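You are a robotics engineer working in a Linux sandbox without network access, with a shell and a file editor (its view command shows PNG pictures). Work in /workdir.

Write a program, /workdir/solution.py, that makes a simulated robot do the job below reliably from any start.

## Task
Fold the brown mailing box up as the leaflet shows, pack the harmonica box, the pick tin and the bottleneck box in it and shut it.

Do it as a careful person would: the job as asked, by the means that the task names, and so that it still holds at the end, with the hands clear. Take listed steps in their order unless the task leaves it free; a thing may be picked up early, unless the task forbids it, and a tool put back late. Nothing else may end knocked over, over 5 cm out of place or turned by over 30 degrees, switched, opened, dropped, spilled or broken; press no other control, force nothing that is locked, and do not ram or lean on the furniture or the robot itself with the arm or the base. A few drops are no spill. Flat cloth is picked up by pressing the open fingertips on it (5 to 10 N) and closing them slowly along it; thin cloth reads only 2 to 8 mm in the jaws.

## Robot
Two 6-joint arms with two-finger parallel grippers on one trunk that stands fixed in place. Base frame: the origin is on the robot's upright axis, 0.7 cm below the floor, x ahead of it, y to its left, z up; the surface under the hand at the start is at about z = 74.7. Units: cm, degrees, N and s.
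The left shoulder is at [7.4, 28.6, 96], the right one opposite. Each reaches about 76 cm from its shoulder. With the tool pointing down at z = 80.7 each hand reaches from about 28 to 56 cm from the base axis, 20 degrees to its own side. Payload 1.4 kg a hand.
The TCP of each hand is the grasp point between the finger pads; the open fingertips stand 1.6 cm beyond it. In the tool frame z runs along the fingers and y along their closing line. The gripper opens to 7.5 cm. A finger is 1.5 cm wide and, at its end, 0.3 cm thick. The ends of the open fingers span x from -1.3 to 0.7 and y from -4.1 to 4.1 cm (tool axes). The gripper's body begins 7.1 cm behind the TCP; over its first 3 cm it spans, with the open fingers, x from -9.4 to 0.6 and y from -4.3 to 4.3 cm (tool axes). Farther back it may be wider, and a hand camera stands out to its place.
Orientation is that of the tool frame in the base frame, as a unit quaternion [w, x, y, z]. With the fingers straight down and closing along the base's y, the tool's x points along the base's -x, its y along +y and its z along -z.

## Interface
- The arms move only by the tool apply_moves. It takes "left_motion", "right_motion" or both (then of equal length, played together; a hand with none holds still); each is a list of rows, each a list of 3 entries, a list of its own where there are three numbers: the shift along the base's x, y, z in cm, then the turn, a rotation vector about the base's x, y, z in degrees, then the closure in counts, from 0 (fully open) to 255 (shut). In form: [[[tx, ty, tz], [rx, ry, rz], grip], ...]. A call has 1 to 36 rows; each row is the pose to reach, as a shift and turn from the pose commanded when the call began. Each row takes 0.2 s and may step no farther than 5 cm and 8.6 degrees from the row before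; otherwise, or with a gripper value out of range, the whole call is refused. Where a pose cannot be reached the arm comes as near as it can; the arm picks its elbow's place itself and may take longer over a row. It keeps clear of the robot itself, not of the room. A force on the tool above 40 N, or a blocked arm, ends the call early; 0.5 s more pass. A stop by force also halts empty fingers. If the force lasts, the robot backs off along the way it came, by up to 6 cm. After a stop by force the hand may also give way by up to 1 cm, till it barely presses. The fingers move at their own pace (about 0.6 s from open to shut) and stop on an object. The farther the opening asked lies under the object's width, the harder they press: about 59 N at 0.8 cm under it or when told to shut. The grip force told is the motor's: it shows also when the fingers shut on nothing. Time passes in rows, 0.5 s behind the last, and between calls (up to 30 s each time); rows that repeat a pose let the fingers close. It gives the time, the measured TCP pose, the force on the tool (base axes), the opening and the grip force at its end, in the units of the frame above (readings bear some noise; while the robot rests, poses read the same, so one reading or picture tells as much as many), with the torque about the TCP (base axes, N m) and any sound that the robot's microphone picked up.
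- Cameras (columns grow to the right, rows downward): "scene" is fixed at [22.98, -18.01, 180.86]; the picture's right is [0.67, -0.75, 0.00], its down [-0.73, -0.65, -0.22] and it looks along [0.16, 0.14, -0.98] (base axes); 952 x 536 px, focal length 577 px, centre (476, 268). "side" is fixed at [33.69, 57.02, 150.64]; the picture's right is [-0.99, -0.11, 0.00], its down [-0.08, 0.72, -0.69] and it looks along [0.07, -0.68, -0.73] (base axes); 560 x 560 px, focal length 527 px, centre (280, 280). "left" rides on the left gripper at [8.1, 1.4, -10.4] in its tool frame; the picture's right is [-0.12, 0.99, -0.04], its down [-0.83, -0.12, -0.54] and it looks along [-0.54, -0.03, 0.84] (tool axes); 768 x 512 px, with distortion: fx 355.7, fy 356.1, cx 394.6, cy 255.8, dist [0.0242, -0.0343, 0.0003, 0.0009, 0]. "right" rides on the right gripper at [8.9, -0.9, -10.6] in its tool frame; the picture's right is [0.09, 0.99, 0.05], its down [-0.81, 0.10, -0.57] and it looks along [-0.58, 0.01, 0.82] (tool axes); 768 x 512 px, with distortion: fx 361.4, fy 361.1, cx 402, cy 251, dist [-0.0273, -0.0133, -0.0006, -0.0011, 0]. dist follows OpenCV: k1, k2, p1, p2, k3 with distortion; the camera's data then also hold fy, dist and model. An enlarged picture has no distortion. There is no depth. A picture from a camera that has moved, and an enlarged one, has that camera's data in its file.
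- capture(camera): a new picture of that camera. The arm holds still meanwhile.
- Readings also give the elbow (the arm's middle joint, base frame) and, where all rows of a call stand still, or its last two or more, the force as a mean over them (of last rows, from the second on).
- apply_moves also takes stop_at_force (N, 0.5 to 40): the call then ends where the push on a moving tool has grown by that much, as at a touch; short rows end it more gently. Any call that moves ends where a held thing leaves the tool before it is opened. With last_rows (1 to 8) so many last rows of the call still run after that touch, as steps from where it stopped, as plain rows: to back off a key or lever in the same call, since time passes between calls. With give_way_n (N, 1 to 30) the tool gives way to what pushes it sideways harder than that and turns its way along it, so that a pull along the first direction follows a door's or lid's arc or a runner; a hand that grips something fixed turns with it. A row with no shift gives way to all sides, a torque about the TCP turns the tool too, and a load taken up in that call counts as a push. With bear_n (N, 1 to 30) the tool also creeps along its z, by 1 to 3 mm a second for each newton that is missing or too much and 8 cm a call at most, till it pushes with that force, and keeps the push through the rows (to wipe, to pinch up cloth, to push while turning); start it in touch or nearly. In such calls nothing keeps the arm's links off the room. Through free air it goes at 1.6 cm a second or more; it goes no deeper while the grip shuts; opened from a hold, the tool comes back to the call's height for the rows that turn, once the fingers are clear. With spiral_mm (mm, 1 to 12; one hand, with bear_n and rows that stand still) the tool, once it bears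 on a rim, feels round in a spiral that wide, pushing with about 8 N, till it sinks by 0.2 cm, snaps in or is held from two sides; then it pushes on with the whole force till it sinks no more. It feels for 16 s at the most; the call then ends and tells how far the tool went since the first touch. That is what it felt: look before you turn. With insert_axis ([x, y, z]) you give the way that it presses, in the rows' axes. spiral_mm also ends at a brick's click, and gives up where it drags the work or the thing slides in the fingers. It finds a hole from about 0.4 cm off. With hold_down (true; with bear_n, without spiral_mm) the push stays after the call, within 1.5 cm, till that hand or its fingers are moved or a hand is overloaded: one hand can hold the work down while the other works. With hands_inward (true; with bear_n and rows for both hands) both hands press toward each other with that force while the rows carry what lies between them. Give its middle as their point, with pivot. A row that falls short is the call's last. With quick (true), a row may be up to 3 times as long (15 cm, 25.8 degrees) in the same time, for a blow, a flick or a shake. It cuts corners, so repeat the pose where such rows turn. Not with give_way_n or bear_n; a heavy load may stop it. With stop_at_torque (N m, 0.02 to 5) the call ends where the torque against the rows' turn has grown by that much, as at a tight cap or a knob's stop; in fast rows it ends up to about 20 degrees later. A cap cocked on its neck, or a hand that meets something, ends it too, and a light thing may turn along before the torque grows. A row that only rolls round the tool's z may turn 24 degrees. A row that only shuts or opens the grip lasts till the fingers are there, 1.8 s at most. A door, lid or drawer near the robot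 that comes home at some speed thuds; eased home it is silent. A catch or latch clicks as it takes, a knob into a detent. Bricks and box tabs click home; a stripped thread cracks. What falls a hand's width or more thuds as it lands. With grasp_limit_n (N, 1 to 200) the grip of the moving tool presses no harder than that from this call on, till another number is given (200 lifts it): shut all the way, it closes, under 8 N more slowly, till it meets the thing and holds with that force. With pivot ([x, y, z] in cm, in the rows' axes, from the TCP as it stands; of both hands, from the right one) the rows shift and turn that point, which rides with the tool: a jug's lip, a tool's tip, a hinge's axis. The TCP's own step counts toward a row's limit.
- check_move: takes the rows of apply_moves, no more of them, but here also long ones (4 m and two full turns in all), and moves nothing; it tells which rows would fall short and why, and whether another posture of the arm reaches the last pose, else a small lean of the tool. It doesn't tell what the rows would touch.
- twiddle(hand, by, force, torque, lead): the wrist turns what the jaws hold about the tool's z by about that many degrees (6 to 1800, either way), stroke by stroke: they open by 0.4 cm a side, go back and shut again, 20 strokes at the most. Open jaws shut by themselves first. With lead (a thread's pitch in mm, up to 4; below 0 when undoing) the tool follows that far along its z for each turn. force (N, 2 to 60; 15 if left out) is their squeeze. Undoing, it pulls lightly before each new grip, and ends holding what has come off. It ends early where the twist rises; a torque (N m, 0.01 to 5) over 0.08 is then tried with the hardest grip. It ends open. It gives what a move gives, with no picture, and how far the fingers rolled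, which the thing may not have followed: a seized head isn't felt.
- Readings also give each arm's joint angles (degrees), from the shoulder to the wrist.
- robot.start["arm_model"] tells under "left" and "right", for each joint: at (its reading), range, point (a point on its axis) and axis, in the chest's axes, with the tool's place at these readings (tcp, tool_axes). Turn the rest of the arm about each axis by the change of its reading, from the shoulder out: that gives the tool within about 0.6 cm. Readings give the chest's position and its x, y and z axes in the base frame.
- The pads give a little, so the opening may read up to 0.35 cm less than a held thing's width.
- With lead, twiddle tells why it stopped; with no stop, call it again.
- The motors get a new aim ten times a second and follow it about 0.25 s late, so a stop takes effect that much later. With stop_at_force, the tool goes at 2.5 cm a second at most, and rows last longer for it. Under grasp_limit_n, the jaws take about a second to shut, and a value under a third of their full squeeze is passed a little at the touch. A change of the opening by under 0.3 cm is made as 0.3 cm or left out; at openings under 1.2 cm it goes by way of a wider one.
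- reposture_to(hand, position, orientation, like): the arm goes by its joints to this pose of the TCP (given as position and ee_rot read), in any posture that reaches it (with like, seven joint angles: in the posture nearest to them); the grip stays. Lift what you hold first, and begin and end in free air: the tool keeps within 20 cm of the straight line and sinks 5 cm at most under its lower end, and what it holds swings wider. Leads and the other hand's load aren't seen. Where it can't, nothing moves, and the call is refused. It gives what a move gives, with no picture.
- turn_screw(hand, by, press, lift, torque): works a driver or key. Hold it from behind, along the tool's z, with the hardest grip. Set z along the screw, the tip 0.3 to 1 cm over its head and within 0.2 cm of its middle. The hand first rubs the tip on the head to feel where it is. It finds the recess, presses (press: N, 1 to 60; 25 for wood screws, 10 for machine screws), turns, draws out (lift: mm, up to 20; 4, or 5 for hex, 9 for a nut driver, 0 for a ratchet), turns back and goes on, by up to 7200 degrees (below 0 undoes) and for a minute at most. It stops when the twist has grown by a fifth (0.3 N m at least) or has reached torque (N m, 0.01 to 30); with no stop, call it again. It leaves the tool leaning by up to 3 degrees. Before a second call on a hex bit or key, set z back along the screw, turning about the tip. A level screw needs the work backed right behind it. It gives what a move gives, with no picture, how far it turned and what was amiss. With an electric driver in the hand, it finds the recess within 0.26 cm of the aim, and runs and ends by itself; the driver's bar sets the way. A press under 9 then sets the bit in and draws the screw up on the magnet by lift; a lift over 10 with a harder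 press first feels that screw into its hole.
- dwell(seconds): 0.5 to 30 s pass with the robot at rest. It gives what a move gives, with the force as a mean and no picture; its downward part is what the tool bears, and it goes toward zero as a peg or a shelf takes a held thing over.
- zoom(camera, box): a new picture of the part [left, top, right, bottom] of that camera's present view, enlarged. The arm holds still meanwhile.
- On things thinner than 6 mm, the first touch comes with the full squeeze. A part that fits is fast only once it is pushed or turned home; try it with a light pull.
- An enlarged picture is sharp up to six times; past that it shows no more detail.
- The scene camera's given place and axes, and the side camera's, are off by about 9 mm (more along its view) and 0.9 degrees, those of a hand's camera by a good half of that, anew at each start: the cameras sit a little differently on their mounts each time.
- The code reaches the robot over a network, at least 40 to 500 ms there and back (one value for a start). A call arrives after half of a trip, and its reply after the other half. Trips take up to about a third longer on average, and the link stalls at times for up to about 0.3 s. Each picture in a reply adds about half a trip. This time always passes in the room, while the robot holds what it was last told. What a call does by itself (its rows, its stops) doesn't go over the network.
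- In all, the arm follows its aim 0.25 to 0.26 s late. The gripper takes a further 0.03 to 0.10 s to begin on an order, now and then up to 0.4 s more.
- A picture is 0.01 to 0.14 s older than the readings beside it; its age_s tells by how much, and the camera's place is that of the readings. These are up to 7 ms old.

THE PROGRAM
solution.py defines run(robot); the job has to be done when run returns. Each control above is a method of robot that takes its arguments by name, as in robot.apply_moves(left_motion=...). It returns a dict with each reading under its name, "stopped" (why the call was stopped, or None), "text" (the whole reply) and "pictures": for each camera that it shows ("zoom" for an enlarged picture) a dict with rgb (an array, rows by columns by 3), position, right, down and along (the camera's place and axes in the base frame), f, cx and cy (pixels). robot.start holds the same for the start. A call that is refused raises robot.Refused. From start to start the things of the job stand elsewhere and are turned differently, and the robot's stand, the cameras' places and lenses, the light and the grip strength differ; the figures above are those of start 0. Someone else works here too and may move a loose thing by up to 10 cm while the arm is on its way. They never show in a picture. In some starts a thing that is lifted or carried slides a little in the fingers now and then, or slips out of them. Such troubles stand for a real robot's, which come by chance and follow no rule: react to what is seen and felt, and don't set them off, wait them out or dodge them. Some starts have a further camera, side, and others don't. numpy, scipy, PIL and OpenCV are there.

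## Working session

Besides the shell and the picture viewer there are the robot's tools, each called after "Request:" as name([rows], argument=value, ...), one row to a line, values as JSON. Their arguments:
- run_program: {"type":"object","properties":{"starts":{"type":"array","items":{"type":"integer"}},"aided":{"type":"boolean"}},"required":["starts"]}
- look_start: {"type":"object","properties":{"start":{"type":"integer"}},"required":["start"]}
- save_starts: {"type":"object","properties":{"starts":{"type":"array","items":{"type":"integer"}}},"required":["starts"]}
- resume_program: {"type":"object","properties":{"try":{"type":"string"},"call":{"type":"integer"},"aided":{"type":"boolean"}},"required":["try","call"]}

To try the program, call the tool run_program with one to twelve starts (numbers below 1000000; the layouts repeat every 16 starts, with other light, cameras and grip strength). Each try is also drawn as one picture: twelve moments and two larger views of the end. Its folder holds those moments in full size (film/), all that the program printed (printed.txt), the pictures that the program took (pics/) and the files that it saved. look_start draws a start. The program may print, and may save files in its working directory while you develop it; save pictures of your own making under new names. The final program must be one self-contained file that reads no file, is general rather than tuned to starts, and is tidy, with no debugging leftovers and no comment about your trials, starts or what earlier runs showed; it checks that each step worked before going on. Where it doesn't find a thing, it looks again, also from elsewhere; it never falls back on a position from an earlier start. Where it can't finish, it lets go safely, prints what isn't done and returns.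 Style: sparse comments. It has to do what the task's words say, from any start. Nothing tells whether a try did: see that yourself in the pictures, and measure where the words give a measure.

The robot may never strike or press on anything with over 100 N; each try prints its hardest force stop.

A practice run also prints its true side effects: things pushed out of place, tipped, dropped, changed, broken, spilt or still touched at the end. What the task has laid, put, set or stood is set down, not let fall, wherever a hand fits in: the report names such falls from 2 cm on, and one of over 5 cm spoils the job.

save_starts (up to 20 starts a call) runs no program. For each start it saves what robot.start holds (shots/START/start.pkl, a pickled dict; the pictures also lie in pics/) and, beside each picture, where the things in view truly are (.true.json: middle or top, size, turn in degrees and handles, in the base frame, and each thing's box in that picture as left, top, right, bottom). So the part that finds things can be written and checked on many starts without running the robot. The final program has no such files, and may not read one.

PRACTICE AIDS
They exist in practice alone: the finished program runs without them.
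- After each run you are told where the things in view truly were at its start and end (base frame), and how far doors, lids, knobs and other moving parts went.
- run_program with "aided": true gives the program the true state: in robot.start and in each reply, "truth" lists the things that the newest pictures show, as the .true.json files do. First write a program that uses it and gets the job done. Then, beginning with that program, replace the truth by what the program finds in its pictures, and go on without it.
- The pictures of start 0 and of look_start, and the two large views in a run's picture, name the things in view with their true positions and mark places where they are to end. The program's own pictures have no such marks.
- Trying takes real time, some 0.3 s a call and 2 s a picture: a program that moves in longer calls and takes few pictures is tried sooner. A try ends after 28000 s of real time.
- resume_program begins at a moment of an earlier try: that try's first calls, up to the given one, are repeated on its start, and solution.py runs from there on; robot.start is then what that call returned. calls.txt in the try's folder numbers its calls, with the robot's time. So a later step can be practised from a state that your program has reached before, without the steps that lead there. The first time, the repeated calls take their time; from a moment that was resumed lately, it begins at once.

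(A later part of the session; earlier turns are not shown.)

```bash
cd /workdir && cat src/plan.py src/rig.py
```

```text
# ---------------------------------------------------------------- planning

TIP_BALLS, FINGER_BALLS = 12, 52
HOLD = force(-12 * EZ)
Stage = collections.namedtuple('Stage', 'T opening angles floor press', defaults=({}, np.eye(4), 0))


def lean(degrees):
    return turned(-EX, degrees)


def spot(out, up, inward=0.0):
    """A hand's frame beside a crease, with the jaws across it and leaning `inward`."""
    return shifted(0, out, -up) @ lean(inward)


def on_flap(angle, radius):
    """The frame of a hand that holds a flap by its faces, `radius` from the crease."""
    return lean(angle - 90) @ shifted(z=-radius)


def grips(places, tilts, cost):
    """Ways to set the hand in a frame: along its x, tilted about the closing line, either way round."""
    ways = list(itertools.product(places, tilts, (0, 180)))
    return (np.array([shifted(x) @ turned(EY, tilt) @ turned(EZ, flip) for x, tilt, flip in ways]),
            np.array([cost(x, tilt) for x, tilt, _ in ways]))


def pokes():
    """Ways to point shut fingers at a spot from above."""
    tilts = [(0, 0)] + list(itertools.product((20, 38), range(0, 360, 45)))
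    Rs = np.array([rot(EZ, way) @ rot(EX, tilt) @ rot(EZ, roll) @ DOWN for tilt, way in tilts for roll in range(0, 360, 45)])
    return pose(R=Rs)


def gap(balls, others):
    (P, r), (Q, s) = balls, others
    Q, s = Q.reshape(-1, 3), np.broadcast_to(s, Q.shape[:-1]).ravel()
    return ((cdist(P.reshape(-1, 3), Q) - s).min(1).reshape(P.shape[:-1]) - r).min(-1)


def hand_at(arm, T, opening):
    balls = hand_balls(opening, arm.camera)
    return moved(T, balls[:, :3]), balls[:, 3]


def room(balls, box, floor=None, held=()):
    """How far balls are from the table and the box. In the blank's frame, if the floor's pose in it is given."""
    P, r = balls
    distances = box.distances(P, floor)
    for name in held:
        distances[name][..., :FINGER_BALLS] = np.inf
    least = np.min([*distances.values(), P[..., 2] - (box['z'] if floor is None else 0)], 0)
    return (least - r)[..., TIP_BALLS if held else 0:].min(-1)


class Stroke:
    """A hand's work on the box: its stages in the frame `base`, the grips to choose from and the panels it touches."""

    def __init__(self, base, stages, ways, held, back_off=4.0, helper=None):
        self.base, self.stages, (self.grips, self.costs) = base, stages, ways
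        self.held, self.back_off, self.helper = held, back_off, helper
        first = base @ stages[0].T @ self.grips @ shifted(z=-back_off)
        self.poses = np.stack([first] + [stage.floor @ base @ stage.T @ self.grips for stage in stages], 1)
        self.rooms = None

    def room(self, arm, box):
        if self.rooms is None:
            self.rooms = np.min([room(hand_at(arm, self.poses[:, i], stage.opening), box.but(stage.angles), stage.floor, self.held)
                                 for i, stage in enumerate(self.stages[:1] + self.stages)], 0)
        return 0.5 + self.rooms


class Planner(Rig):
    """Scores are in cm of clearance, or the like of it; 1 is ample and 0 is none."""

    def scores(self, arm, stroke, box):
        poses = box.T @ stroke.poses
        pressed = [arm.ease(Posture(arm.side, poses[:, i]).pushing(force(-stage.press * EZ)))
                   for i, stage in enumerate(stroke.stages, 1) if stage.press]
        return np.min([arm.ease(poses).min(1), np.minimum(stroke.room(arm, box), 1)] + pressed, 0)

    def bulk(self, arm, T=None):
        return arm.bulk(Posture(arm.side, arm.pose if T is None else T))

    def way_cost(self, arm, T):
        return np.abs(Posture(arm.side, T).q - Posture(arm.side, arm.pose).q).max(-1) / 1000

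    def choose(self, stroke, box):
        """The best (score, arm, grip, grip of the other hand that steadies the box)."""
        options = []
        for arm in self.arms:
            scores = self.scores(arm, stroke, box)
            costs = stroke.costs + self.way_cost(arm, box.T @ stroke.poses[:, 0])
            best = [i for i in np.argsort(costs - scores) if scores[i] > 0]
            if not stroke.helper:
                options += [(scores[i] - costs[i], scores[i], arm, stroke.grips[i], None) for i in best[:1]]
            elif best:
                holds, poses, hold_scores, hold_costs = self.holds(self.other(arm), stroke, box)
                helper, radii = self.bulk(self.other(arm), box.T @ poses)
                for i in best[::len(best) // 20 + 1]:
                    worker = self.bulk(arm, box.T @ stroke.poses[i])[0].reshape(poses.shape[1], -1, len(radii), 3)
                    apart = np.min([gap((helper[:, k], radii), (balls, radii)) for k, balls in enumerate(worker)], 0)
                    both = np.minimum(np.minimum(hold_scores, scores[i]), (apart - 1) / 4)
                    j = np.argmax(both - hold_costs - (both <= 0))
                    options.append((both[j] - hold_costs[j] - costs[i], both[j], arm, stroke.grips[i], holds[j]))
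        return max([o for o in options if o[1] > 0], key=lambda o: o[0], default=(0, 0, None, None, None))[1:]

    def holds(self, arm, stroke, box):
        """The ways in which `arm` can steady the box: grips, poses, scores and costs. By default shut fingers press on it."""
        if isinstance(stroke.helper, Stroke):
            ways = stroke.helper
            return ways.grips, ways.poses, self.scores(arm, ways, box), ways.costs + self.way_cost(arm, box.T @ ways.poses[:, 0])
        states = [box.but(stage.angles) for stage in stroke.stages[::-2]]
        points = block((-5.5, 0, 5.5), (-5.5, 0, 6.5), [0.3])
        for name, ys in (('lid', (17, 24)), ('front', [-12])):
            if name in stroke.helper and all(abs(state[n]) < 4 for state in states for n in lineage(name)):
                points += block((-4.5, 4.5), ys, [0.3])
        poses = np.concatenate(np.array([pose(p) for p in points])[:, None] @ pokes())
        scores = np.minimum(arm.ease(Posture(arm.side, box.T @ poses).pushing(HOLD)), arm.ease(box.T @ poses @ shifted(z=-4)))
        keep = np.argsort(-scores)[:max((scores > 0).sum(), 1)]
        poses, scores = poses[keep], np.minimum(scores[keep], 1)
        for state in states:
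            scores = np.minimum(scores, room(hand_at(arm, poses, 0), state, np.eye(4), ['floor']) * 1.5)
        stays = np.abs(box.T @ poses - arm.aim).max((1, 2)) < 1
        stays &= self.way_cost(arm, box.T @ poses) < 0.008
        return poses, poses[:, None], scores, self.way_cost(arm, box.T @ poses) + 0.5 * (1 + poses[:, 2, 2]) + 0.2 * ~stays

    def route(self, arm, goal, opening, load=None):
        """Poses on a clear way to `goal`, or None. `load` is what the hand holds, as balls in its frame."""
        ends, box, rng = np.array([arm.aim, goal]), self.box, np.random.default_rng(0)
        q = Posture(arm.side, ends).q
        shares = np.r_[np.linspace(0, 1, 6, False), np.linspace(1, 2, 28, False), np.linspace(2, 3, 7)]
        blend = np.maximum(1 - np.abs(shares[:, None] - np.arange(4)), 0)
        for scatter, count in ((0, 1), (12, 6), (30, 12)):
            knots = []
            for height in (0, 7, 12, 18, 26, 34) * count:
                raised = [shifted(z=max(box['z'] + height - T[2, 3], 0)) @ T for T in ends]
                vias = Posture(arm.side, np.array(raised)).q + rng.normal(size=(2, 6)) * scatter * V(1, 0.5, 0.5, 1, 1, 2)
                knots.append([q[0], *np.clip(vias, [-140, -60, 40, -78, -76, -108], [140, 100, 160, 78, 76, 108]), q[1]])
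            T = hand_pose(arm.side, blend @ np.array(knots))
            hand, bulk = hand_at(arm, T, max(opening, arm.opening)), self.bulk(arm, T)
            parts = [hand, (bulk[0][..., 4:, :], bulk[1][4:])] + ([(moved(T, load[0]), load[1])] if load else [])
            clear = np.min([np.minimum(room(part, box), self.clear_of_things(part)) for part in parts]
                           + [3 * arm.ease(T), gap(bulk, self.bulk(self.other(arm))) - 1.5], 0)
            turn = np.degrees(norm(np.diff(T[..., :3, :3], axis=1), axis=(2, 3)) / 1.414)
            rows = np.cumsum(np.maximum(norm(np.diff(T[..., :3, 3], axis=1), axis=2) / 3.8, turn / 7.2), 1)
            rows = np.pad(rows, ((0, 0), (1, 0)))
            needed = np.minimum(np.minimum(clear[:, :1] + 0.5 * rows, clear[:, -1:] + 0.5 * (rows[:, -1:] - rows)) - 0.4, 2.0)
            short = np.maximum(needed - clear, 0).max(1)
            i = np.argmin(rows[:, -1] + 30 * short)
            if short[i] < 0.1 + scatter / 35:
                at = np.interp(steps(0, rows[i, -1], 1), rows[i], shares)[1:-1]
                return [*hand_pose(arm.side, np.maximum(1 - np.abs(at[:, None] - np.arange(4)), 0) @ knots[i]), goal]
        return None

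    def travel(self, arm, goal, opening=None, load=None):
        opening = arm.wanted_opening if opening is None else opening
        self.let_up(arm)
        way = self.route(arm, goal, opening, load)
        if way is None or gap(self.bulk(arm, goal), self.bulk(self.other(arm))) < 2:
            self.park(self.other(arm))
            way = self.route(arm, goal, opening, load)
        if way is None or not self.move(arm, [(T, opening) for T in way], step=4.4, turn=8):
            raise Trouble('the %s hand found no clear way' % arm.name)
        self.regain(arm)

    def park(self, arm):
        self.let_up(arm)
        goal = pose((17, 54 * arm.side, 99), rot(EZ, 50 * arm.side) @ DOWN)
        if norm(goal - arm.aim) > 1:
            self.move(arm, [(T,) for T in self.route(arm, goal, arm.opening) or [arm.aim]], step=4.4, turn=8)

    def let_up(self, arm):
        """Takes a hand off the blank that it has been steadying."""
        if arm.push.any():
            self.move(arm, [(None, None, NO_PUSH), (arm.aim @ shifted(z=-4),)])

    def steady(self, arm, hold):
        T = self.box.T @ hold
        if not (arm.push.any() and self.way_cost(arm, T) < 0.008 and norm(T - arm.aim) < 2):
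            self.travel(arm, T @ shifted(z=-4), 0)
            self.move(arm, [(T @ shifted(z=-1),), (T,), (None, None, HOLD)], step=1.5)


# ---------------------------------------------------------------- the robot

def find_fingertip(view, tip, R, y):
    """The picture point of the fingertip's corner that is expected at `y` along the closing line, or None."""
    centre = view.project(tip + R @ V(0.55, y, 0))
    up = unit(centre - view.project(tip + R @ V(0.6, y + 0.05 * np.sign(y), -1)))
    right, k, step = V(-up[1], up[0]), view.f[0] / np.linalg.norm(tip - view.p), 0.02
    a, b = np.arange(-1.8, 1.8, step), np.arange(1.8, -3, -step)
    red = view.sample(view.rgb, centre + k * (a[None, :, None] * right + b[:, None, None] * up)).max(2)
    dark = cv2.threshold(red, 0, 1, cv2.THRESH_BINARY_INV + cv2.THRESH_OTSU)[1]
    dark = cv2.morphologyEx(dark, cv2.MORPH_OPEN, np.ones((11, 7), np.uint8))
    count, labels, stats, _ = cv2.connectedComponentsWithStats(dark)
    if count < 2:
        return None
    i = 1 + np.argmax(stats[1:, cv2.CC_STAT_AREA])
    finger, top = labels == i, stats[i, cv2.CC_STAT_TOP]
    if not 3 < top < len(b) - 55 or finger[top + 10].sum() * step > 0.75 or finger[top + 50].sum() * step > 1.6:
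        return None
    return centre + k * ((a[0] + np.flatnonzero(finger[top + 4]).mean() * step) * right + (b[top] + step / 2) * up)


class Rig:
    def __init__(self, robot):
        self.robot = robot
        self.left, self.right = self.arms = [Arm(name, robot.start) for name in ('left', 'right')]
        self.fixed = {name: View(pic) for name, pic in robot.start['pictures'].items() if name in ('scene', 'side')}
        self.belief = Belief()
        for arm in self.arms:
            arm.error = self.belief.x[self.belief.part[arm.name + ' arm']]

    @property
    def box(self):
        return self.belief.box

    def other(self, arm):
        return self.right if arm is self.left else self.left

    def call(self, control, **arguments):
        reply = getattr(self.robot, control)(**arguments)
        if 'left_position' in reply:
            for arm in self.arms:
                arm.read(reply)
        return reply

    def move(self, arm, path, step=3.0, turn=7.0, rest=0, **options):
        """Takes a hand through waypoints (pose, opening, push); what is left out or None stays."""
        now, rows = (arm.aim, arm.wanted_opening, arm.push), []
        for waypoint in path:
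            goal = [old if new is None else new for new, old in itertools.zip_longest(waypoint, now)]
            shift = between(now[0], goal[0])
            asked = between(*(Posture(arm.side, T).pushing(push) for T, _, push in (now, goal)))
            count = int(max(norm(shift[3:]) / step, norm(shift[:3]) / turn, norm(asked[3:]) / 4.4, norm(asked[:3]) / 8,
                            norm((goal[2] - now[2])[:3]) / 4, 0.1) + 0.99)
            for u in np.arange(1, count + 1) / count:
                push = now[2] + (goal[2] - now[2]) * u
                rows.append((arm.as_read(nudged(now[0], shift * u), push), goal[1], push))
            now = goal
        rows += rows[-1:] * rest
        return all(self.play(arm, rows[i:i + 36], options) for i in range(0, len(rows), 36))

    def play(self, arm, rows, options):
        poses = [Posture(arm.side, T).pushing(push) for T, _, push in rows]
        motion = [[((T - arm.sent) @ V(*-TIP, 1))[:3].tolist(), rotvec((T @ inv(arm.sent))[:3, :3]).tolist(),
                   int(np.clip(round(255 * (1 - row[1] / FULL_OPENING)), 0, 255))] for T, row in zip(poses, rows)]
        reply = self.call('apply_moves', **{arm.name + '_motion': motion}, **options)
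        short = re.search(r'row (\d+):.*?short by ([\d.]+) cm and ([\d.]+)', reply['text'])
        before, last = arm.sent, int(short.group(1)) - 1 if short else -1
        (arm.wanted, arm.wanted_opening, arm.push), arm.sent = rows[last], poses[last]
        if reply['stopped']:
            arm.wanted, arm.sent, arm.push = arm.reading, arm.reading, NO_PUSH
        elif short:
            back = between(poses[last], ([before] + poses)[last])
            back *= min(1, (float(short.group(2)) + float(short.group(3)) / 5) / (norm(back[3:]) + norm(back[:3]) / 5 + 0.01))
            arm.wanted, arm.sent = nudged(arm.wanted, back), nudged(arm.sent, back)
        arm.astray |= bool(short or reply['stopped'])
        return not (short or reply['stopped'])

    def go(self, arm, T=None, opening=None, push=None, **options):
        return self.move(arm, [(T, opening, push)], **options)

    def hold(self, seconds=8):
        self.call('dwell', seconds=seconds)

    def regain(self, arm):
        """After a stop the commanded pose is only roughly known; in free air this sets it anew."""
        if arm.astray:
            p, R = split(arm.sent @ pose(-TIP))
            try:
                self.call('reposture_to', hand=arm.name, position=p.tolist(), orientation=np.roll(Rotation.from_matrix(R).as_quat(), 1).tolist())
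                arm.astray = False
            except self.robot.Refused as e:
                self.log('regain refused',e)

    def home_in(self, arm, T, within=0.15, tries=2):
        """Makes up for the joints' friction till the hand is where it should be."""
        for _ in range(tries):
            miss = T[:3, 3] - arm.tip
            if norm(miss) > within:
                self.go(arm, pose(miss * min(1, 1.5 / norm(miss))) @ arm.aim)

    def view(self, camera, centre=None, size=None):
        """A new picture, enlarged to `size` cm around `centre` if that is given, placed by the present estimate."""
        arm = {'left': self.left, 'right': self.right}.get(camera)
        if centre is None:
            view = View(self.call('capture', camera=camera)['pictures'][camera])
        else:
            whole = self.view(camera) if arm else self.fixed[camera]
            if not arm:
                whole.place(self.belief.x[self.belief.part[camera]].copy())
            half = min(whole.f[0] * size / 2 / np.linalg.norm(centre - whole.p), whole.h / 2 - 1)
            middle = np.clip(whole.project(centre), half, V(whole.w, whole.h) - half)
            part = [int(v) for v in (*(middle - half), *(middle + half))]
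            view = View(self.call('zoom', camera=camera, box=part)['pictures']['zoom'])
        return self.placed(view, camera)

    def placed(self, view, camera):
        arm = {'left': self.left, 'right': self.right}.get(camera)
        part = self.belief.part
        view.terms = np.zeros((6, len(self.belief.x)))
        if arm:
            posture = Posture(arm.side, arm.reading)
            J = posture.joint_effects() * JOINT_SCATTER
            view.pivot, view.scatter = posture.tip, J @ J.T + np.diag(np.repeat([0.1, 0.04], 3) ** 2)
            view.terms[:, part[camera + ' arm']] = posture.error_terms(arm.push)
            view.terms[:, part[camera]] = np.kron(np.eye(2), posture.R)
        else:
            view.terms[:, part[camera]] = np.eye(6)
            view.scatter = np.diag(np.repeat([0.015, 0.03], 3) ** 2)
        view.place(view.terms @ self.belief.x)
        for each in self.arms:
            T = each.pose
            for piece in hand_pieces(each.opening, each.camera)[:6 if each is arm else None]:
                view.hide(moved(T, piece), 0.25 if each is arm else 0.6)
            for a, b, radius in Posture(each.side, T).links() if each is not arm else []:
                view.hide(np.linspace(a, b, 6), radius + 0.5)
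        return view

    def look(self, camera, guesses=(), centre=None, size=None):
        self.last_view = self.view(camera, centre, size)
        return self.belief.absorb(self.last_view, guesses)

    def sight_fingers(self, arm):
        """Learns from the fingertips in a hand's picture how its camera sits on the hand."""
        view = self.view(arm.name, arm.tip, 10)
        view.place(np.zeros(6))
        ys = [0.0] if arm.opening < 0.3 else [s * (arm.opening / 2 + 0.12) for s in (1, -1)]
        tip, R = split(arm.reading)
        found = [find_fingertip(view, tip, R, y) for y in ys]
        if any(uv is None for uv in found):
            return False
        corners = moved(arm.reading, np.array([(0.55, y, 0) for y in ys]))
        expected = view.project(corners)
        A = np.zeros((expected.size, len(self.belief.x)))
        for j, nudge in enumerate(np.kron(np.eye(2), R).T):
            view.place(0.05 * nudge)
            A[:, self.belief.part[arm.name].start + j] = (view.project(corners) - expected).ravel() / 0.05
        self.belief.measure(A, (np.array(found) - expected).ravel(), 0.003 * view.f[0])
        return True
```

```bash
cd /workdir && cat src/view.py src/belief.py src/devrig.py exp/common.py exp/e18.py exp/e19.py mk.py
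```

```text
# ---------------------------------------------------------------- pictures

class View:
    """A picture with its camera. `shift` (turn in degrees about `pivot`, then cm) corrects the camera's place."""

    def __init__(self, pic):
        self.rgb = np.asarray(pic['rgb'])
        self.h, self.w = self.rgb.shape[:2]
        u, _, vt = np.linalg.svd(np.column_stack([pic['right'], pic['down'], pic['along']]))
        self.R0, self.p0 = u @ vt, V(*pic['position'])
        self.f = V(pic['f'], pic.get('fy') or pic['f'])
        self.c = V(pic['cx'], pic['cy']) - 0.5
        self.dist = np.zeros(5) if pic.get('dist') is None else V(*pic['dist'])
        self.pivot = self.p0
        self.free = np.ones((self.h, self.w), np.uint8)
        self.place(np.zeros(6))
        log = np.log(cv2.GaussianBlur(self.rgb.astype(np.float32), (0, 0), 0.7) + 12)
        self.tones = log @ np.float32([[1 / 3, 1.4, 0.5], [1 / 3, -1.4, 0.5], [1 / 3, 0, -1.0]])

    def place(self, shift):
        self.shift = shift
        turn = from_rotvec(shift[:3])
        self.R, self.p = turn @ self.R0, self.pivot + turn @ (self.p0 - self.pivot) + shift[3:]

    def project(self, P):
        d = (np.asarray(P, float) - self.p) @ self.R
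        z = np.maximum(d[..., 2], 0.05)
        x, y = d[..., 0] / z, d[..., 1] / z
        k1, k2, p1, p2, k3 = self.dist
        r = np.minimum(x * x + y * y, 1.1 * ((self.c / self.f) ** 2).sum())
        s = 1 + r * (k1 + r * (k2 + r * k3))
        xc, yc = np.clip(x, -2, 2), np.clip(y, -2, 2)
        return self.c + self.f * np.stack([x * s + 2 * p1 * xc * yc + p2 * (r + 2 * xc * xc),
                                           y * s + 2 * p2 * xc * yc + p1 * (r + 2 * yc * yc)], -1)

    def rays(self, uv):
        xy = cv2.undistortPoints(((np.reshape(uv, (-1, 1, 2)) - self.c) / self.f), np.eye(3), self.dist)[:, 0]
        d = np.column_stack([xy, np.ones(len(xy))]) @ self.R.T
        return d / np.linalg.norm(d, axis=1)[:, None]

    def on_level(self, uv, z):
        d = self.rays(uv)
        return self.p + d * ((z - self.p[2]) / d[:, 2:])

    def sample(self, image, uv):
        uv = uv.astype(np.float32)
        return cv2.remap(image, uv[..., 0], uv[..., 1], cv2.INTER_LINEAR, borderMode=cv2.BORDER_REPLICATE)

    def hide(self, points, margin=0.0):
        depth = (points - self.p) @ self.R[:, 2]
        if depth.max() > 1.5:
            hull = cv2.convexHull(np.clip(self.project(points[depth > 1]), -5000, 5000).astype(np.int32))
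            cv2.fillConvexPoly(self.free, hull, 0)
            cv2.polylines(self.free, [hull], True, 0, int(min(2 * margin * self.f[0] / depth.max() + 3, 400)))

    def shows(self, uv):
        u, v = np.rint(np.clip(uv[..., 0], 0, self.w - 1)).astype(int), np.rint(np.clip(uv[..., 1], 0, self.h - 1)).astype(int)
        return (u > 2) & (u < self.w - 3) & (v > 2) & (v < self.h - 3) & (self.free[v, u] > 0)


class EdgeLines:
    """For each border sample of the box in a view: the picture's edges near it, and how it moves with the unknowns."""

    def __init__(self, view, box, basis, width):
        k, P, along, out, face = box.edges(view.p)
        uv = view.project(P)
        D = np.stack([view.project(P + 0.01 * e) - uv for e in np.eye(3)], -1) / 0.01
        t = np.einsum('nij,nj->ni', D, along)
        scale = view.f[0] / np.maximum((P - view.p) @ view.R[:, 2], 1)
        keep = view.shows(uv) & (np.linalg.norm(t, axis=1) > 0.2 * scale) & ((P - view.p) @ view.R[:, 2] > 2)
        k, P, out, face, uv, D, t, scale = (a[keep] for a in (k, P, out, face, uv, D, t, scale))
        self.k, self.uv = k, uv
        self.weight = np.minimum(np.linalg.norm(t, axis=1) / scale, 1) * np.where(EDGE_CREASE[k] > 0, 0.4, 1.0)
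        t = t / np.linalg.norm(t, axis=1)[:, None]
        n = t[:, ::-1] * [1, -1]
        n = n * np.where(np.einsum('ni,nij,nj->n', n, D, out) < 0, -1, 1)[:, None]
        self.n = n
        g = np.einsum('ni,nij->nj', n, D)
        self.J = np.hstack([np.einsum('nj,njk->nk', g, box.jacobian(k, P)),
                            -np.radians(np.cross(P - view.pivot - view.shift[3:], g)), -g]) @ basis
        self.sigma = np.hypot(0.6, scale * np.where(EDGE_CREASE[k] > 0, 0.09, 0.04))
        self.spread = np.linalg.norm(self.J, axis=1) * width
        self.at, self.strength = np.zeros((len(k), 6)), np.zeros((len(k), 6))
        if not len(k):
            return
        reach = int(np.clip(np.max(2.5 * self.spread + 3 * self.sigma), 8, 90))
        steps = np.arange(-reach - 3, reach + 4)
        grid = uv[:, None] + steps[None, :, None] * n[:, None]
        side = (np.clip(0.12 * scale, 1, 2.5)[:, None] * t)[:, None]
        profile = sum(view.sample(view.tones, grid + j * side) for j in range(-2, 3)) / 5
        step = (profile[:, 4:] + profile[:, 3:-1] - profile[:, 1:-3] - profile[:, :-4]) / 2
        size = np.linalg.norm(step, axis=2)
        cut_shows = (EDGE_CREASE[k] == 0) & (-2 * HALF_CARD * (g * face).sum(1) > 1.0)
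        size[cut_shows[:, None] & (step[:, :, 0] > 0)] *= 0.15
        a, b, c = size[:, :-2], size[:, 1:-1], size[:, 2:]
        peak = (b >= a) & (b > c) & view.shows(grid[:, 3:-3])
        floor = 0.03 + 2 * np.percentile(size, 35, axis=1)[:, None]
        strength = np.where(peak, b ** 3 / (b ** 3 + floor ** 3), 0)
        at = steps[3:-3] + np.clip(0.5 * (a - c) / np.minimum(a - 2 * b + c, -1e-6), -0.5, 0.5)
        rank = strength * np.exp(-0.5 * (at / (2 * self.spread + 4 * self.sigma)[:, None]) ** 2)
        best = np.argsort(-rank, 1)[:, :6]
        self.at, self.strength = np.take_along_axis(at, best, 1), np.take_along_axis(strength, best, 1)


CLUTTER = 0.12


def settle(lines, x, x0, blurs):
    """Robust least squares on edge candidates, from blurred to sharp; unknowns are in units of their doubt."""
    J, at, strength, sigma, weight = lines.J, lines.at, lines.strength, lines.sigma, lines.weight
    for blur in blurs:
        s = np.hypot(sigma, blur)
        r = at - (J @ x)[:, None]
        like = strength * np.exp(-0.5 * (r / s[:, None]) ** 2)
        share = like / (like.sum(1) + CLUTTER)[:, None] * (0.35 * weight / s ** 2)[:, None]
        H = (J * share.sum(1)[:, None]).T @ J + np.eye(len(x))
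        x = x + np.linalg.solve(H, J.T @ (share * r).sum(1) - (x - x0))
    like = (strength * np.exp(-0.5 * ((at - (J @ x)[:, None]) / s[:, None]) ** 2)).max(1)
    return x, H, like, 0.35 * weight @ np.log(1 + like / CLUTTER) - 0.5 * (x - x0) @ (x - x0)


class Fit:
    """Fits the box and the camera's shift to a view's edges; they are `mean` + `basis` @ x, with x of spread 1."""

    def __init__(self, view, mean, basis, start=None, tries=12):
        rng = np.random.default_rng(0)
        self.x = np.zeros(basis.shape[1]) if start is None else start
        stages = [(1.0, tries), (0.5, tries // 2), (0.2, tries // 4), (0.05, 1), (0.0, 1)]
        for width, starts in stages[0 if start is None else 2:]:
            self.put(view, mean + basis @ self.x)
            lines = EdgeLines(view, self.box, basis, width)
            blurs = [lines.spread * b for b in (0.7, 0.5, 0.35, 0.35, 0.25, 0.18, 0.12, 0.08, 0.05, 0.05)]
            runs = [settle(lines, rng.normal(size=len(self.x)) * width * 0.8 * (j > 1), -self.x,
                           blurs[(0, 5, 2)[min(j, 2)]:]) for j in range(max(starts, 1))]
            step, self.H, like, self.score = max(runs, key=lambda r: r[3])
            self.x = self.x + step
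        self.put(view, mean + basis @ self.x)
        cut, panel = lines.weight * (EDGE_CREASE[lines.k] == 0), EDGE_PANEL[lines.k]
        self.support = float(cut @ like / (cut.sum() + 1e-6))
        self.seen = dict(zip(NAMES, np.bincount(panel, cut, len(NAMES))))
        self.found = dict(zip(NAMES, np.bincount(panel, cut * like, len(NAMES))))

    def put(self, view, values):
        self.box = Box(zip(KEYS, values))
        view.place(values[len(KEYS):])


class Belief:
    """A Kalman estimate of the box, of both arms' errors and of where the cameras truly sit."""

    def __init__(self):
        mount, stand = np.r_[[0.4] * 3, [0.4] * 3], np.r_[[1.0] * 3, [0.9] * 3]
        parts = {'box': (0, np.full(len(KEYS), 0.1)), 'left arm': (ARM_ERROR, ARM_DOUBT), 'right arm': (ARM_ERROR, ARM_DOUBT),
                 'left': (0, mount), 'right': (0, mount), 'scene': (0, stand), 'side': (0, stand)}
        ends = np.cumsum([len(doubt) for _, doubt in parts.values()])
        self.part = {name: slice(end - len(parts[name][1]), end) for name, end in zip(parts, ends)}
        self.x = np.concatenate([mean + 0 * doubt for mean, doubt in parts.values()])
        self.C = np.diag(np.concatenate([doubt for _, doubt in parts.values()]) ** 2)

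    @property
    def box(self):
        return Box(zip(KEYS, self.x))

    def doubt(self, key):
        return np.sqrt(self.C.diagonal()[KEYS.index(key)])

    def expect(self, key, value, doubt):
        i = KEYS.index(key)
        self.C[i, :] = self.C[:, i] = 0
        self.x[i], self.C[i, i] = value, doubt ** 2

    def loosen(self, keys, doubt):
        for i in map(KEYS.index, keys):
            self.C[i, i] += doubt ** 2

    def measure(self, A, values, noise):
        gain = self.C @ A.T @ np.linalg.inv(A @ self.C @ A.T + noise ** 2 * np.eye(len(A)))
        self.x += gain @ (values - A @ self.x)
        self.C -= gain @ A @ self.C

    def tie(self, key, other):
        rows = np.eye(len(self.x))
        self.measure(rows[[KEYS.index(key)]] - rows[KEYS.index(other)], 0, 0.05)

    def prior(self, view):
        """Mean and basis of the box and the view's shift, and how the whole estimate follows them."""
        M = np.vstack([np.eye(len(self.x))[self.part['box']], view.terms])
        cov = M @ self.C @ M.T
        cov[-6:, -6:] += view.scatter
        basis = np.linalg.cholesky(cov + 1e-8 * np.eye(len(cov)))
        return M @ self.x, basis, np.linalg.solve(basis, M @ self.C).T

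    def absorb(self, view, guesses=(), least=0.35):
        """Takes in a view of the box; `guesses` are other states to start the search from."""
        mean, basis, follow = self.prior(view)
        fits = [Fit(view, mean, basis)]
        for guess in guesses:
            rows = [KEYS.index(k) for k in guess]
            start = np.linalg.lstsq(basis[rows], V(*guess.values()) - mean[rows], rcond=None)[0]
            fits.append(Fit(view, mean, basis, start))
        fit = max(fits, key=lambda f: f.score)
        fit.good = fit.support > least and sum(fit.found.values()) > 15
        if fit.good:
            self.x += follow @ fit.x
            self.C -= follow @ (np.eye(len(mean)) - np.linalg.inv(fit.H)) @ follow.T
        view.place((mean + basis @ fit.x * fit.good)[len(KEYS):])
        return fit


import pickle, time, base64, zlib
np.set_printoptions(suppress=True, precision=2, linewidth=220)
TR={'left side':'side-','right side':'side+','left front ear':'front ear-','right front ear':'front ear+','left back ear':'back ear-','right back ear':'back ear+','front wall':'front','wall top':'top','inner wall':'inner','back wall':'back','lid':'lid','left lid wing':'wing-','right lid wing':'wing+','lid flap':'flap'}
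AB={'side-':'S-','side+':'S+','front ear-':'FE-','front ear+':'FE+','back ear-':'BE-','back ear+':'BE+','front':'F','top':'T','inner':'I','back':'B','lid':'L','wing-':'W-','wing+':'W+','flap':'FL'}
def truebox(T):
    b=T['base']; B=Box(x=b['centre'][0],y=b['centre'][1],z=(b['centre'][2]+sum(b['foot_top_z']))/3-0.15,yaw=b['yaw'])
    for k,v in TR.items():
        if k in T: B[v]=T[k]['now']
    if b['tilt']>6 and B['back']>6:
        t=B['tip']=b['tilt']; B['x'],B['y'],_=B.at(0,-9.15*(1-cosd(t)),0); B['z']-=9.15*sind(t)
    return B
def draw(view,box,col=(0,255,0),im=None,r=20):
    if im is None: im=view.rgb[:,:,::-1].copy()
    k,P,*_=box.edges(view.p); UV=view.project(P)
    for kk,uv,ok in zip(k,UV,view.shows(UV)):
        if ok: cv2.circle(im,(int(uv[0]*16),int(uv[1]*16)),r,col if not EDGE_CREASE[kk] else (255,128,0),-1,cv2.LINE_AA,4)
    return im
SAVED=SYNC=None
class Dev:
    verbose=False
    def __init__(self, robot):
        self.truth={}; self.n=0; self.shots=[]; self.t=0; self.tag=''; self.fresh=set()
        if SAVED is None:
            super().__init__(robot)
        else:
            d=pickle.loads(zlib.decompress(base64.b64decode(SAVED)))
            def make(cls,v):
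                o=cls.__new__(cls); o.__dict__.update(v); return o
            self.robot=robot; self.belief=make(Belief,d.pop('belief'))
            b=self.belief
            if b.part['box'].stop<len(KEYS):
                b.part=Belief().part; b.x=np.insert(b.x,4,0); b.C=np.insert(np.insert(b.C,4,0,0),4,0,1); b.C[4,4]=1e-4
            self.left,self.right=self.arms=[make(Arm,a) for a in d.pop('arms')]
            self.fixed={k:make(View,v) for k,v in d.pop('fixed').items()}
            self.__dict__.update(d)
            for a in self.arms:
                a.__dict__.setdefault('astray',True); a.error=self.belief.x[self.belief.part[a.name+' arm']]
        if SYNC:
            self.n=SYNC[0]
            for a in self.arms:
                a.read(robot.start)
                if a.side in SYNC[1]: a.sent,a.wanted,a.wanted_opening,a.push=[np.array(v) for v in SYNC[1][a.side]]; a.wanted_opening=float(a.wanted_opening)
        self.take(robot.start)
    def mark(self,name):
        self.call('dwell',seconds=0.5)
        d={k:v for k,v in self.__dict__.items() if k not in('robot','left','right','shots','last_view','reply')}
        d['belief']=self.belief.__dict__; d['arms']=[a.__dict__ for a in self.arms]
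        d['fixed']={k:{a:b for a,b in v.__dict__.items() if a not in('rgb','tones','free')} for k,v in self.fixed.items()}
        open('mark_%s.txt'%name,'w').write(base64.b64encode(zlib.compress(pickle.dumps(d))).decode())
        self.log('MARK',name,self.n)
    def log(self,*a):
        with open('log.txt','a') as f: print(*a,file=f)
    def take(self,r):
        self.t=r.get('t',self.t); self.reply=r; self.fresh=set()
        for t in r.get('truth') or []:
            k=t['name'].replace('brown mailing box','').strip() or 'base'; self.truth[k]=t; self.fresh.add(TR.get(k,k))
    def call(self,control,**kw):
        self.n+=1
        r=super().call(control,**kw); self.take(r)
        if control not in('zoom','capture','check_move'):
            extra=[l for l in r['text'].split('\n') if not re.match(r'(None|stops so|t:|left_|right_|chest|left joints|right joints)',l)]
            if extra: self.log('   !! [%d]'%self.n,re.sub(r'\(the readings.*|out of reach, app.*?can:','',' / '.join(extra)))
        return r
    def play(self,arm,rows,options):
        ok=super().play(arm,rows,options); r=self.reply
        with open('moves.pkl','ab') as f: pickle.dump(dict(n=self.n,ok=ok,side=arm.side,sent=arm.sent,rows=rows,read=arm.reading,F=r[arm.name+'_contact_force'],Fm=arm.force,M=r[arm.name+'_moment'],tag=self.tag,w=arm.opening),f)
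        if self.verbose: self.state('')
        return ok
    def keep(self,view,cam,box=None):
        name='v%04d'%self.n
        cv2.imwrite(name+'.jpg',view.rgb[:,:,::-1] if box is None else draw(view,box),[1,85])
        self.shots.append(dict(n=self.n,cam=cam,tag=self.tag))
        pickle.dump(self.shots,open('shots.pkl','wb'))
    def look(self,camera,*a,**kw):
        before=(self.belief.x.copy(),self.belief.C.astype(np.float64))
        fit=super().look(camera,*a,**kw)
        v=self.last_view
        self.keep(v,camera,self.box)
        d={a:b for a,b in v.__dict__.items() if a not in('rgb','tones','free')}
        pickle.dump(dict(view=d,rgb=cv2.imencode('.jpg',v.rgb,[1,97,cv2.IMWRITE_JPEG_SAMPLING_FACTOR,0x111111])[1],free=cv2.imencode('.png',v.free)[1],before=before,truth=self.truth,fresh=self.fresh,a=a,kw=kw,cam=camera,tag=self.tag),open('f%04d.pkl'%self.n,'wb'))
        if fit.support<0.5 or not fit.good: self.log('   [%d] %s %.2f%s'%(self.n,camera,fit.support,'' if fit.good else ' BAD'))
        return fit
    def snap(self,tag=None,cam='scene',size=36,at=(0,0,3)):
        if tag is not None: self.tag=tag
        v=self.view(cam,*((self.box.at(*at),size) if cam in('scene','side') else ()))
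        self.keep(v,cam); self.state('snap')
    def state(self,note=''):
        b=self.box; s=''
        if 'base' in self.truth:
            T=truebox(self.truth); tl=self.truth['base']['tilt']
            s='box %.1f %.1f %.0f%s (%+.1f %+.1f %+.1f %+.0f) '%(T['x'],T['y'],T['yaw'],' TILT%d'%tl if tl else '',b['x']-T['x'],b['y']-T['y'],b['z']-T['z'],wrap(b['yaw']-T['yaw']))
            s+=' '.join('%s=%.0f%s%s'%(AB[k],T[k],'' if k in self.fresh else '?','(%.0f)'%b[k] if abs(b[k]-T[k])>3 and note[1:5]==' sup' else '') for k in AB if (abs(T[k])>0.6 or abs(b[k])>3) and (note or abs(T[k]-self.__dict__.get('was',T)[k])>0.5)); self.was=dict(T)
        else:
            s='est %.1f %.1f %.2f %.0f '%(b['x'],b['y'],b['z'],b['yaw'])+' '.join('%s=%.0f'%(AB[k],b[k]) for k in AB if abs(b[k])>2)
        f=lambda v,d:'['+' '.join('%.*f'%(d,x) for x in v)+']'
        self.log('[%d] %s %s:'%(self.n,self.tag,note),s,*['| %s%s F%s w%.1f'%(a.name[0].upper(),f((inv(b.T)@a.pose)[:3,3],1),f(a.force@b.T[:3,:3],0),a.opening) for a in self.arms if norm(a.tip-b.at(0,7,0))<30 and not (a.push==HOLD).all()])
    def adopt(self,keys=None,doubt=1.0):
        T=truebox(self.truth)
        for k in keys or [k for k in NAMES[1:] if k in self.fresh]: self.belief.expect(k,T[k],doubt)
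class G(Dev,Folder):
    def clear_of_things(self,balls): return 9+0*balls[0][...,0,0]
    def choose(self,stroke,box):
        t=time.time(); r=super().choose(stroke,box)
        r[0]<0.6 and self.log('  choose %.2f'%r[0],r[1] and '%s x%.0f t%.0f'%(r[1].name,r[2][0,3],atand(r[2][0,2],r[2][2,2])),'' if r[3] is None else (r[3][:2,3],r[3][:3,2]),'%.1fs'%(time.time()-t))
        if r[0]<=0 and getattr(self,'explain',0): why(self,stroke,box)
        return r
    def review(self,*a,**k):
        v=self.verbose; self.verbose=False
        super().review(*a,**k); self.verbose=v; self.state('R sup')
        T=truebox(self.truth); b=self.box
        bad=[k for k in KEYS if (k in self.fresh or k in STATE) and abs(wrap(T[k]-b[k]))>(1 if k in 'xyz' else 5)]
        if bad: self.log('  ADOPT',bad); self.adopt(bad,0.3)
    def regain(self,arm):
        if arm.astray:
            m=between(arm.sent,arm.reading); t=self.t; super().regain(arm)
    def travel(self,*a,**k):
        v=self.verbose; self.verbose=False
        super().travel(*a,**k); self.verbose=v
    def home_in(self,*a,**k):
        v=self.verbose; self.verbose=False
        super().home_in(*a,**k); self.verbose=v
def rework(g,arm,name):
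    base=g.box.crease(name)
    st=Stroke(base,[Stage(spot(0,2),1)],grips(np.arange(-7,7.1,0.5),range(-40,41,5),lambda x,t:0),[name])
    A=inv(g.box.T@base)@arm.aim
    return Work(g,st,arm,min(st.grips,key=lambda G:norm(between(G,A)[:3])+abs(G[0,3]-A[0,3])))
def boot(g):
    T=truebox(g.truth); L,R=g.arms
    for k,d in (('x',.05),('y',.05),('z',.05),('yaw',.5)): g.belief.expect(k,T[k],d)
    b=g.box; c=b.at(0,3,0)
    for a in (R,L):
        g.park(g.other(a))
        head=unit((c-V(6,30*a.side,0))*[1,1,0])
        for i,(t,yaw,h) in enumerate(((0.3,0,12),(0.3,60,9),(0.7,-50,6))):
            P=pose(c+EZ*h,frame(head*t-EZ,rot(EZ,yaw)@-head))
            while Posture(a.side,P).margin()<6: P=pose(-head)@P
            g.travel(a,P,7.5 if i==0 else 0); g.tag='cal'
            if i<2: g.sight_fingers(a) or g.log('no fingers')
            g.look(a.name)
    for cam in g.fixed: g.look(cam,centre=c,size=56)
    g.mark('boot')
def run(robot):
    g=G(robot)
    if STAGE is None: boot(g)
    try: job(g)
    except Exception as e:
        import traceback; g.log("TROUBLE",repr(e),traceback.format_exc().split("\n")[-5:-2])
def why(g,st,box=None):
    box=box or g.box
    for arm in g.arms:
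        P=box.T@st.poses; E=arm.ease(P)
        R=np.array([room(hand_at(arm,st.poses[:,i],s.opening),box.but(s.angles),s.floor,st.held) for i,s in enumerate(st.stages[:1]+st.stages)]).T+0.5
        i=np.argmax(np.minimum(E,R).min(1))
        g.log('  why',arm.name,'x%.0f t%.0f'%(st.grips[i][0,3],atand(st.grips[i][0,2],st.grips[i][2,2])),'ease',E[i].round(1),'room',R[i].round(1),'q',Posture(arm.side,P[i,np.argmin(E[i])]).q.round())
        if st.helper:
            _,H,s,c=g.holds(g.other(arm),st,box); H=H[:,-1]; G=gap(g.bulk(g.other(arm),box.T@H),g.bulk(arm,P[i]))
            for j in np.argsort(-s)[:3]: g.log('     hold',H[j][:3,3],H[j][:3,2],'s %.2f gap %.1f'%(s[j],G[j]))
def raise_flap(g,n,lean,angle=0):
    g.tag=n; A=lambda: sum(g.box[k] for k in flap_of(n,1)[1])
    for _ in range(2):
        if A()<7: g.break_crease(n)
    if A()<7: raise Trouble('no break')
    if A()<38: g.stand_up(n,lean)
    if angle: g.overbend(n,angle)
def job(g):
    home=lambda: pose((39,6,g.box['z']),rot(EZ,178))
    order=[None,'boot','sides','cracked','ears','topped','rocked','rolled','back','wings','upright','shut']; at=order.index(STAGE)
    def due(name): return at<order.index(name)<=order.index(UNTIL)
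    if due('sides'):
      raise_flap(g,'side+',110); g.tag='carry'; g.carry(home())
      raise_flap(g,'side+',125,145); raise_flap(g,'side-',125,145); g.mark('sides')
    if due('cracked'): g.tag='rockT'; g.verbose=True; g.rock('top',[46,0]); g.verbose=False; g.mark('cracked')
    if due('ears'):
      for n in ('front ear+','front ear-','back ear+','back ear-'): g.tag=n; g.fold_ear(n)
      g.mark('ears')
    if due('topped'): g.verbose=True; raise_flap(g,'top',92,145); g.verbose=False; g.mark('topped')
    if due('rocked'): g.tag='rock'; g.rock('front',[55,0]); g.mark('rocked')
    if due('rolled'): g.verbose=True; g.tag='roll'; g.roll_front(); g.verbose=False; g.mark('rolled')
    if due('back'): g.tag='press'; g.press_ear('back ear+'); g.press_ear('back ear-'); g.tag='rock'; g.rock('back',[55,0]); g.tag='back'; g.raise_back(); g.tag='tip'; g.rock('back',[g.box['back']+5]); g.mark('back')
    if due('wings'):
      raise_flap(g,'wing-',125,172); raise_flap(g,'wing+',125,172); raise_flap(g,'flap',130); g.mark('wings')
    if due('upright'): g.tag='untip'; g.rock('back',[0]); g.mark('upright')
    if due('shut'): g.verbose=True; g.tag='shut'; g.shut(); g.call('dwell',seconds=30); g.snap('c','side',30,(0,3,5)); g.mark('shut')
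def job(g):
    order=[None,'boot','sides','ears','rocked','rolled']; at=order.index(STAGE)
    def due(name): return at<order.index(name)
    if due('ears'):
      for n,a in (('front ear+',130),('front ear-',130),('back ear+',150),('back ear-',146)): g.tag=n; g.fold_ear(n,a)
      g.mark('ears')
    if due('rocked'): g.tag='rock'; g.rock('front',[55,0]); g.mark('rocked')
    if due('rolled'): g.verbose=True; g.tag='roll'; g.roll_front(); g.verbose=False; g.mark('rolled')
import sys,glob,os,re,py_compile
args=sys.argv[1:]; mark=None
if '-m' in args:
    i=args.index('-m'); mark=args[i+1]; del args[i:i+2]
parts=['base','model','arm','view','belief','rig']+[p for p in ('plan','find','job') if os.path.exists(f'/workdir/src/{p}.py')]+['devrig']
s=''.join(open(f'/workdir/src/{p}.py').read() for p in parts)
if mark:
    run,name,*call=mark.split(':'); d=glob.glob(f'/workdir/runs/{run}*')[0]
    s+='SAVED=%r\nSTAGE=%r\n'%(open(f'{d}/mark_{name}.txt').read(),name)
    if call:
        import pickle
        f=open(d+'/moves.pkl','rb'); last={}
        try:
            while True:
                m=pickle.load(f)
                if m['n']<=int(call[0]): last[m['side']]=[m['sent'].tolist(),m['rows'][-1][0].tolist(),float(m['rows'][-1][1]),m['rows'][-1][2].tolist()]
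        except EOFError: pass
        s+='SYNC=%r\n'%((int(call[0]),last),)
    print(d,re.search(r'MARK %s (\d+)'%name,open(d+'/log.txt').read()).group(0))
else: s+='STAGE=None\n'
for a in args: s+=open(a).read() if os.path.exists(a) else a+'\n'
open('/workdir/solution.py','w').write(s); py_compile.compile('/workdir/solution.py',doraise=True)
```

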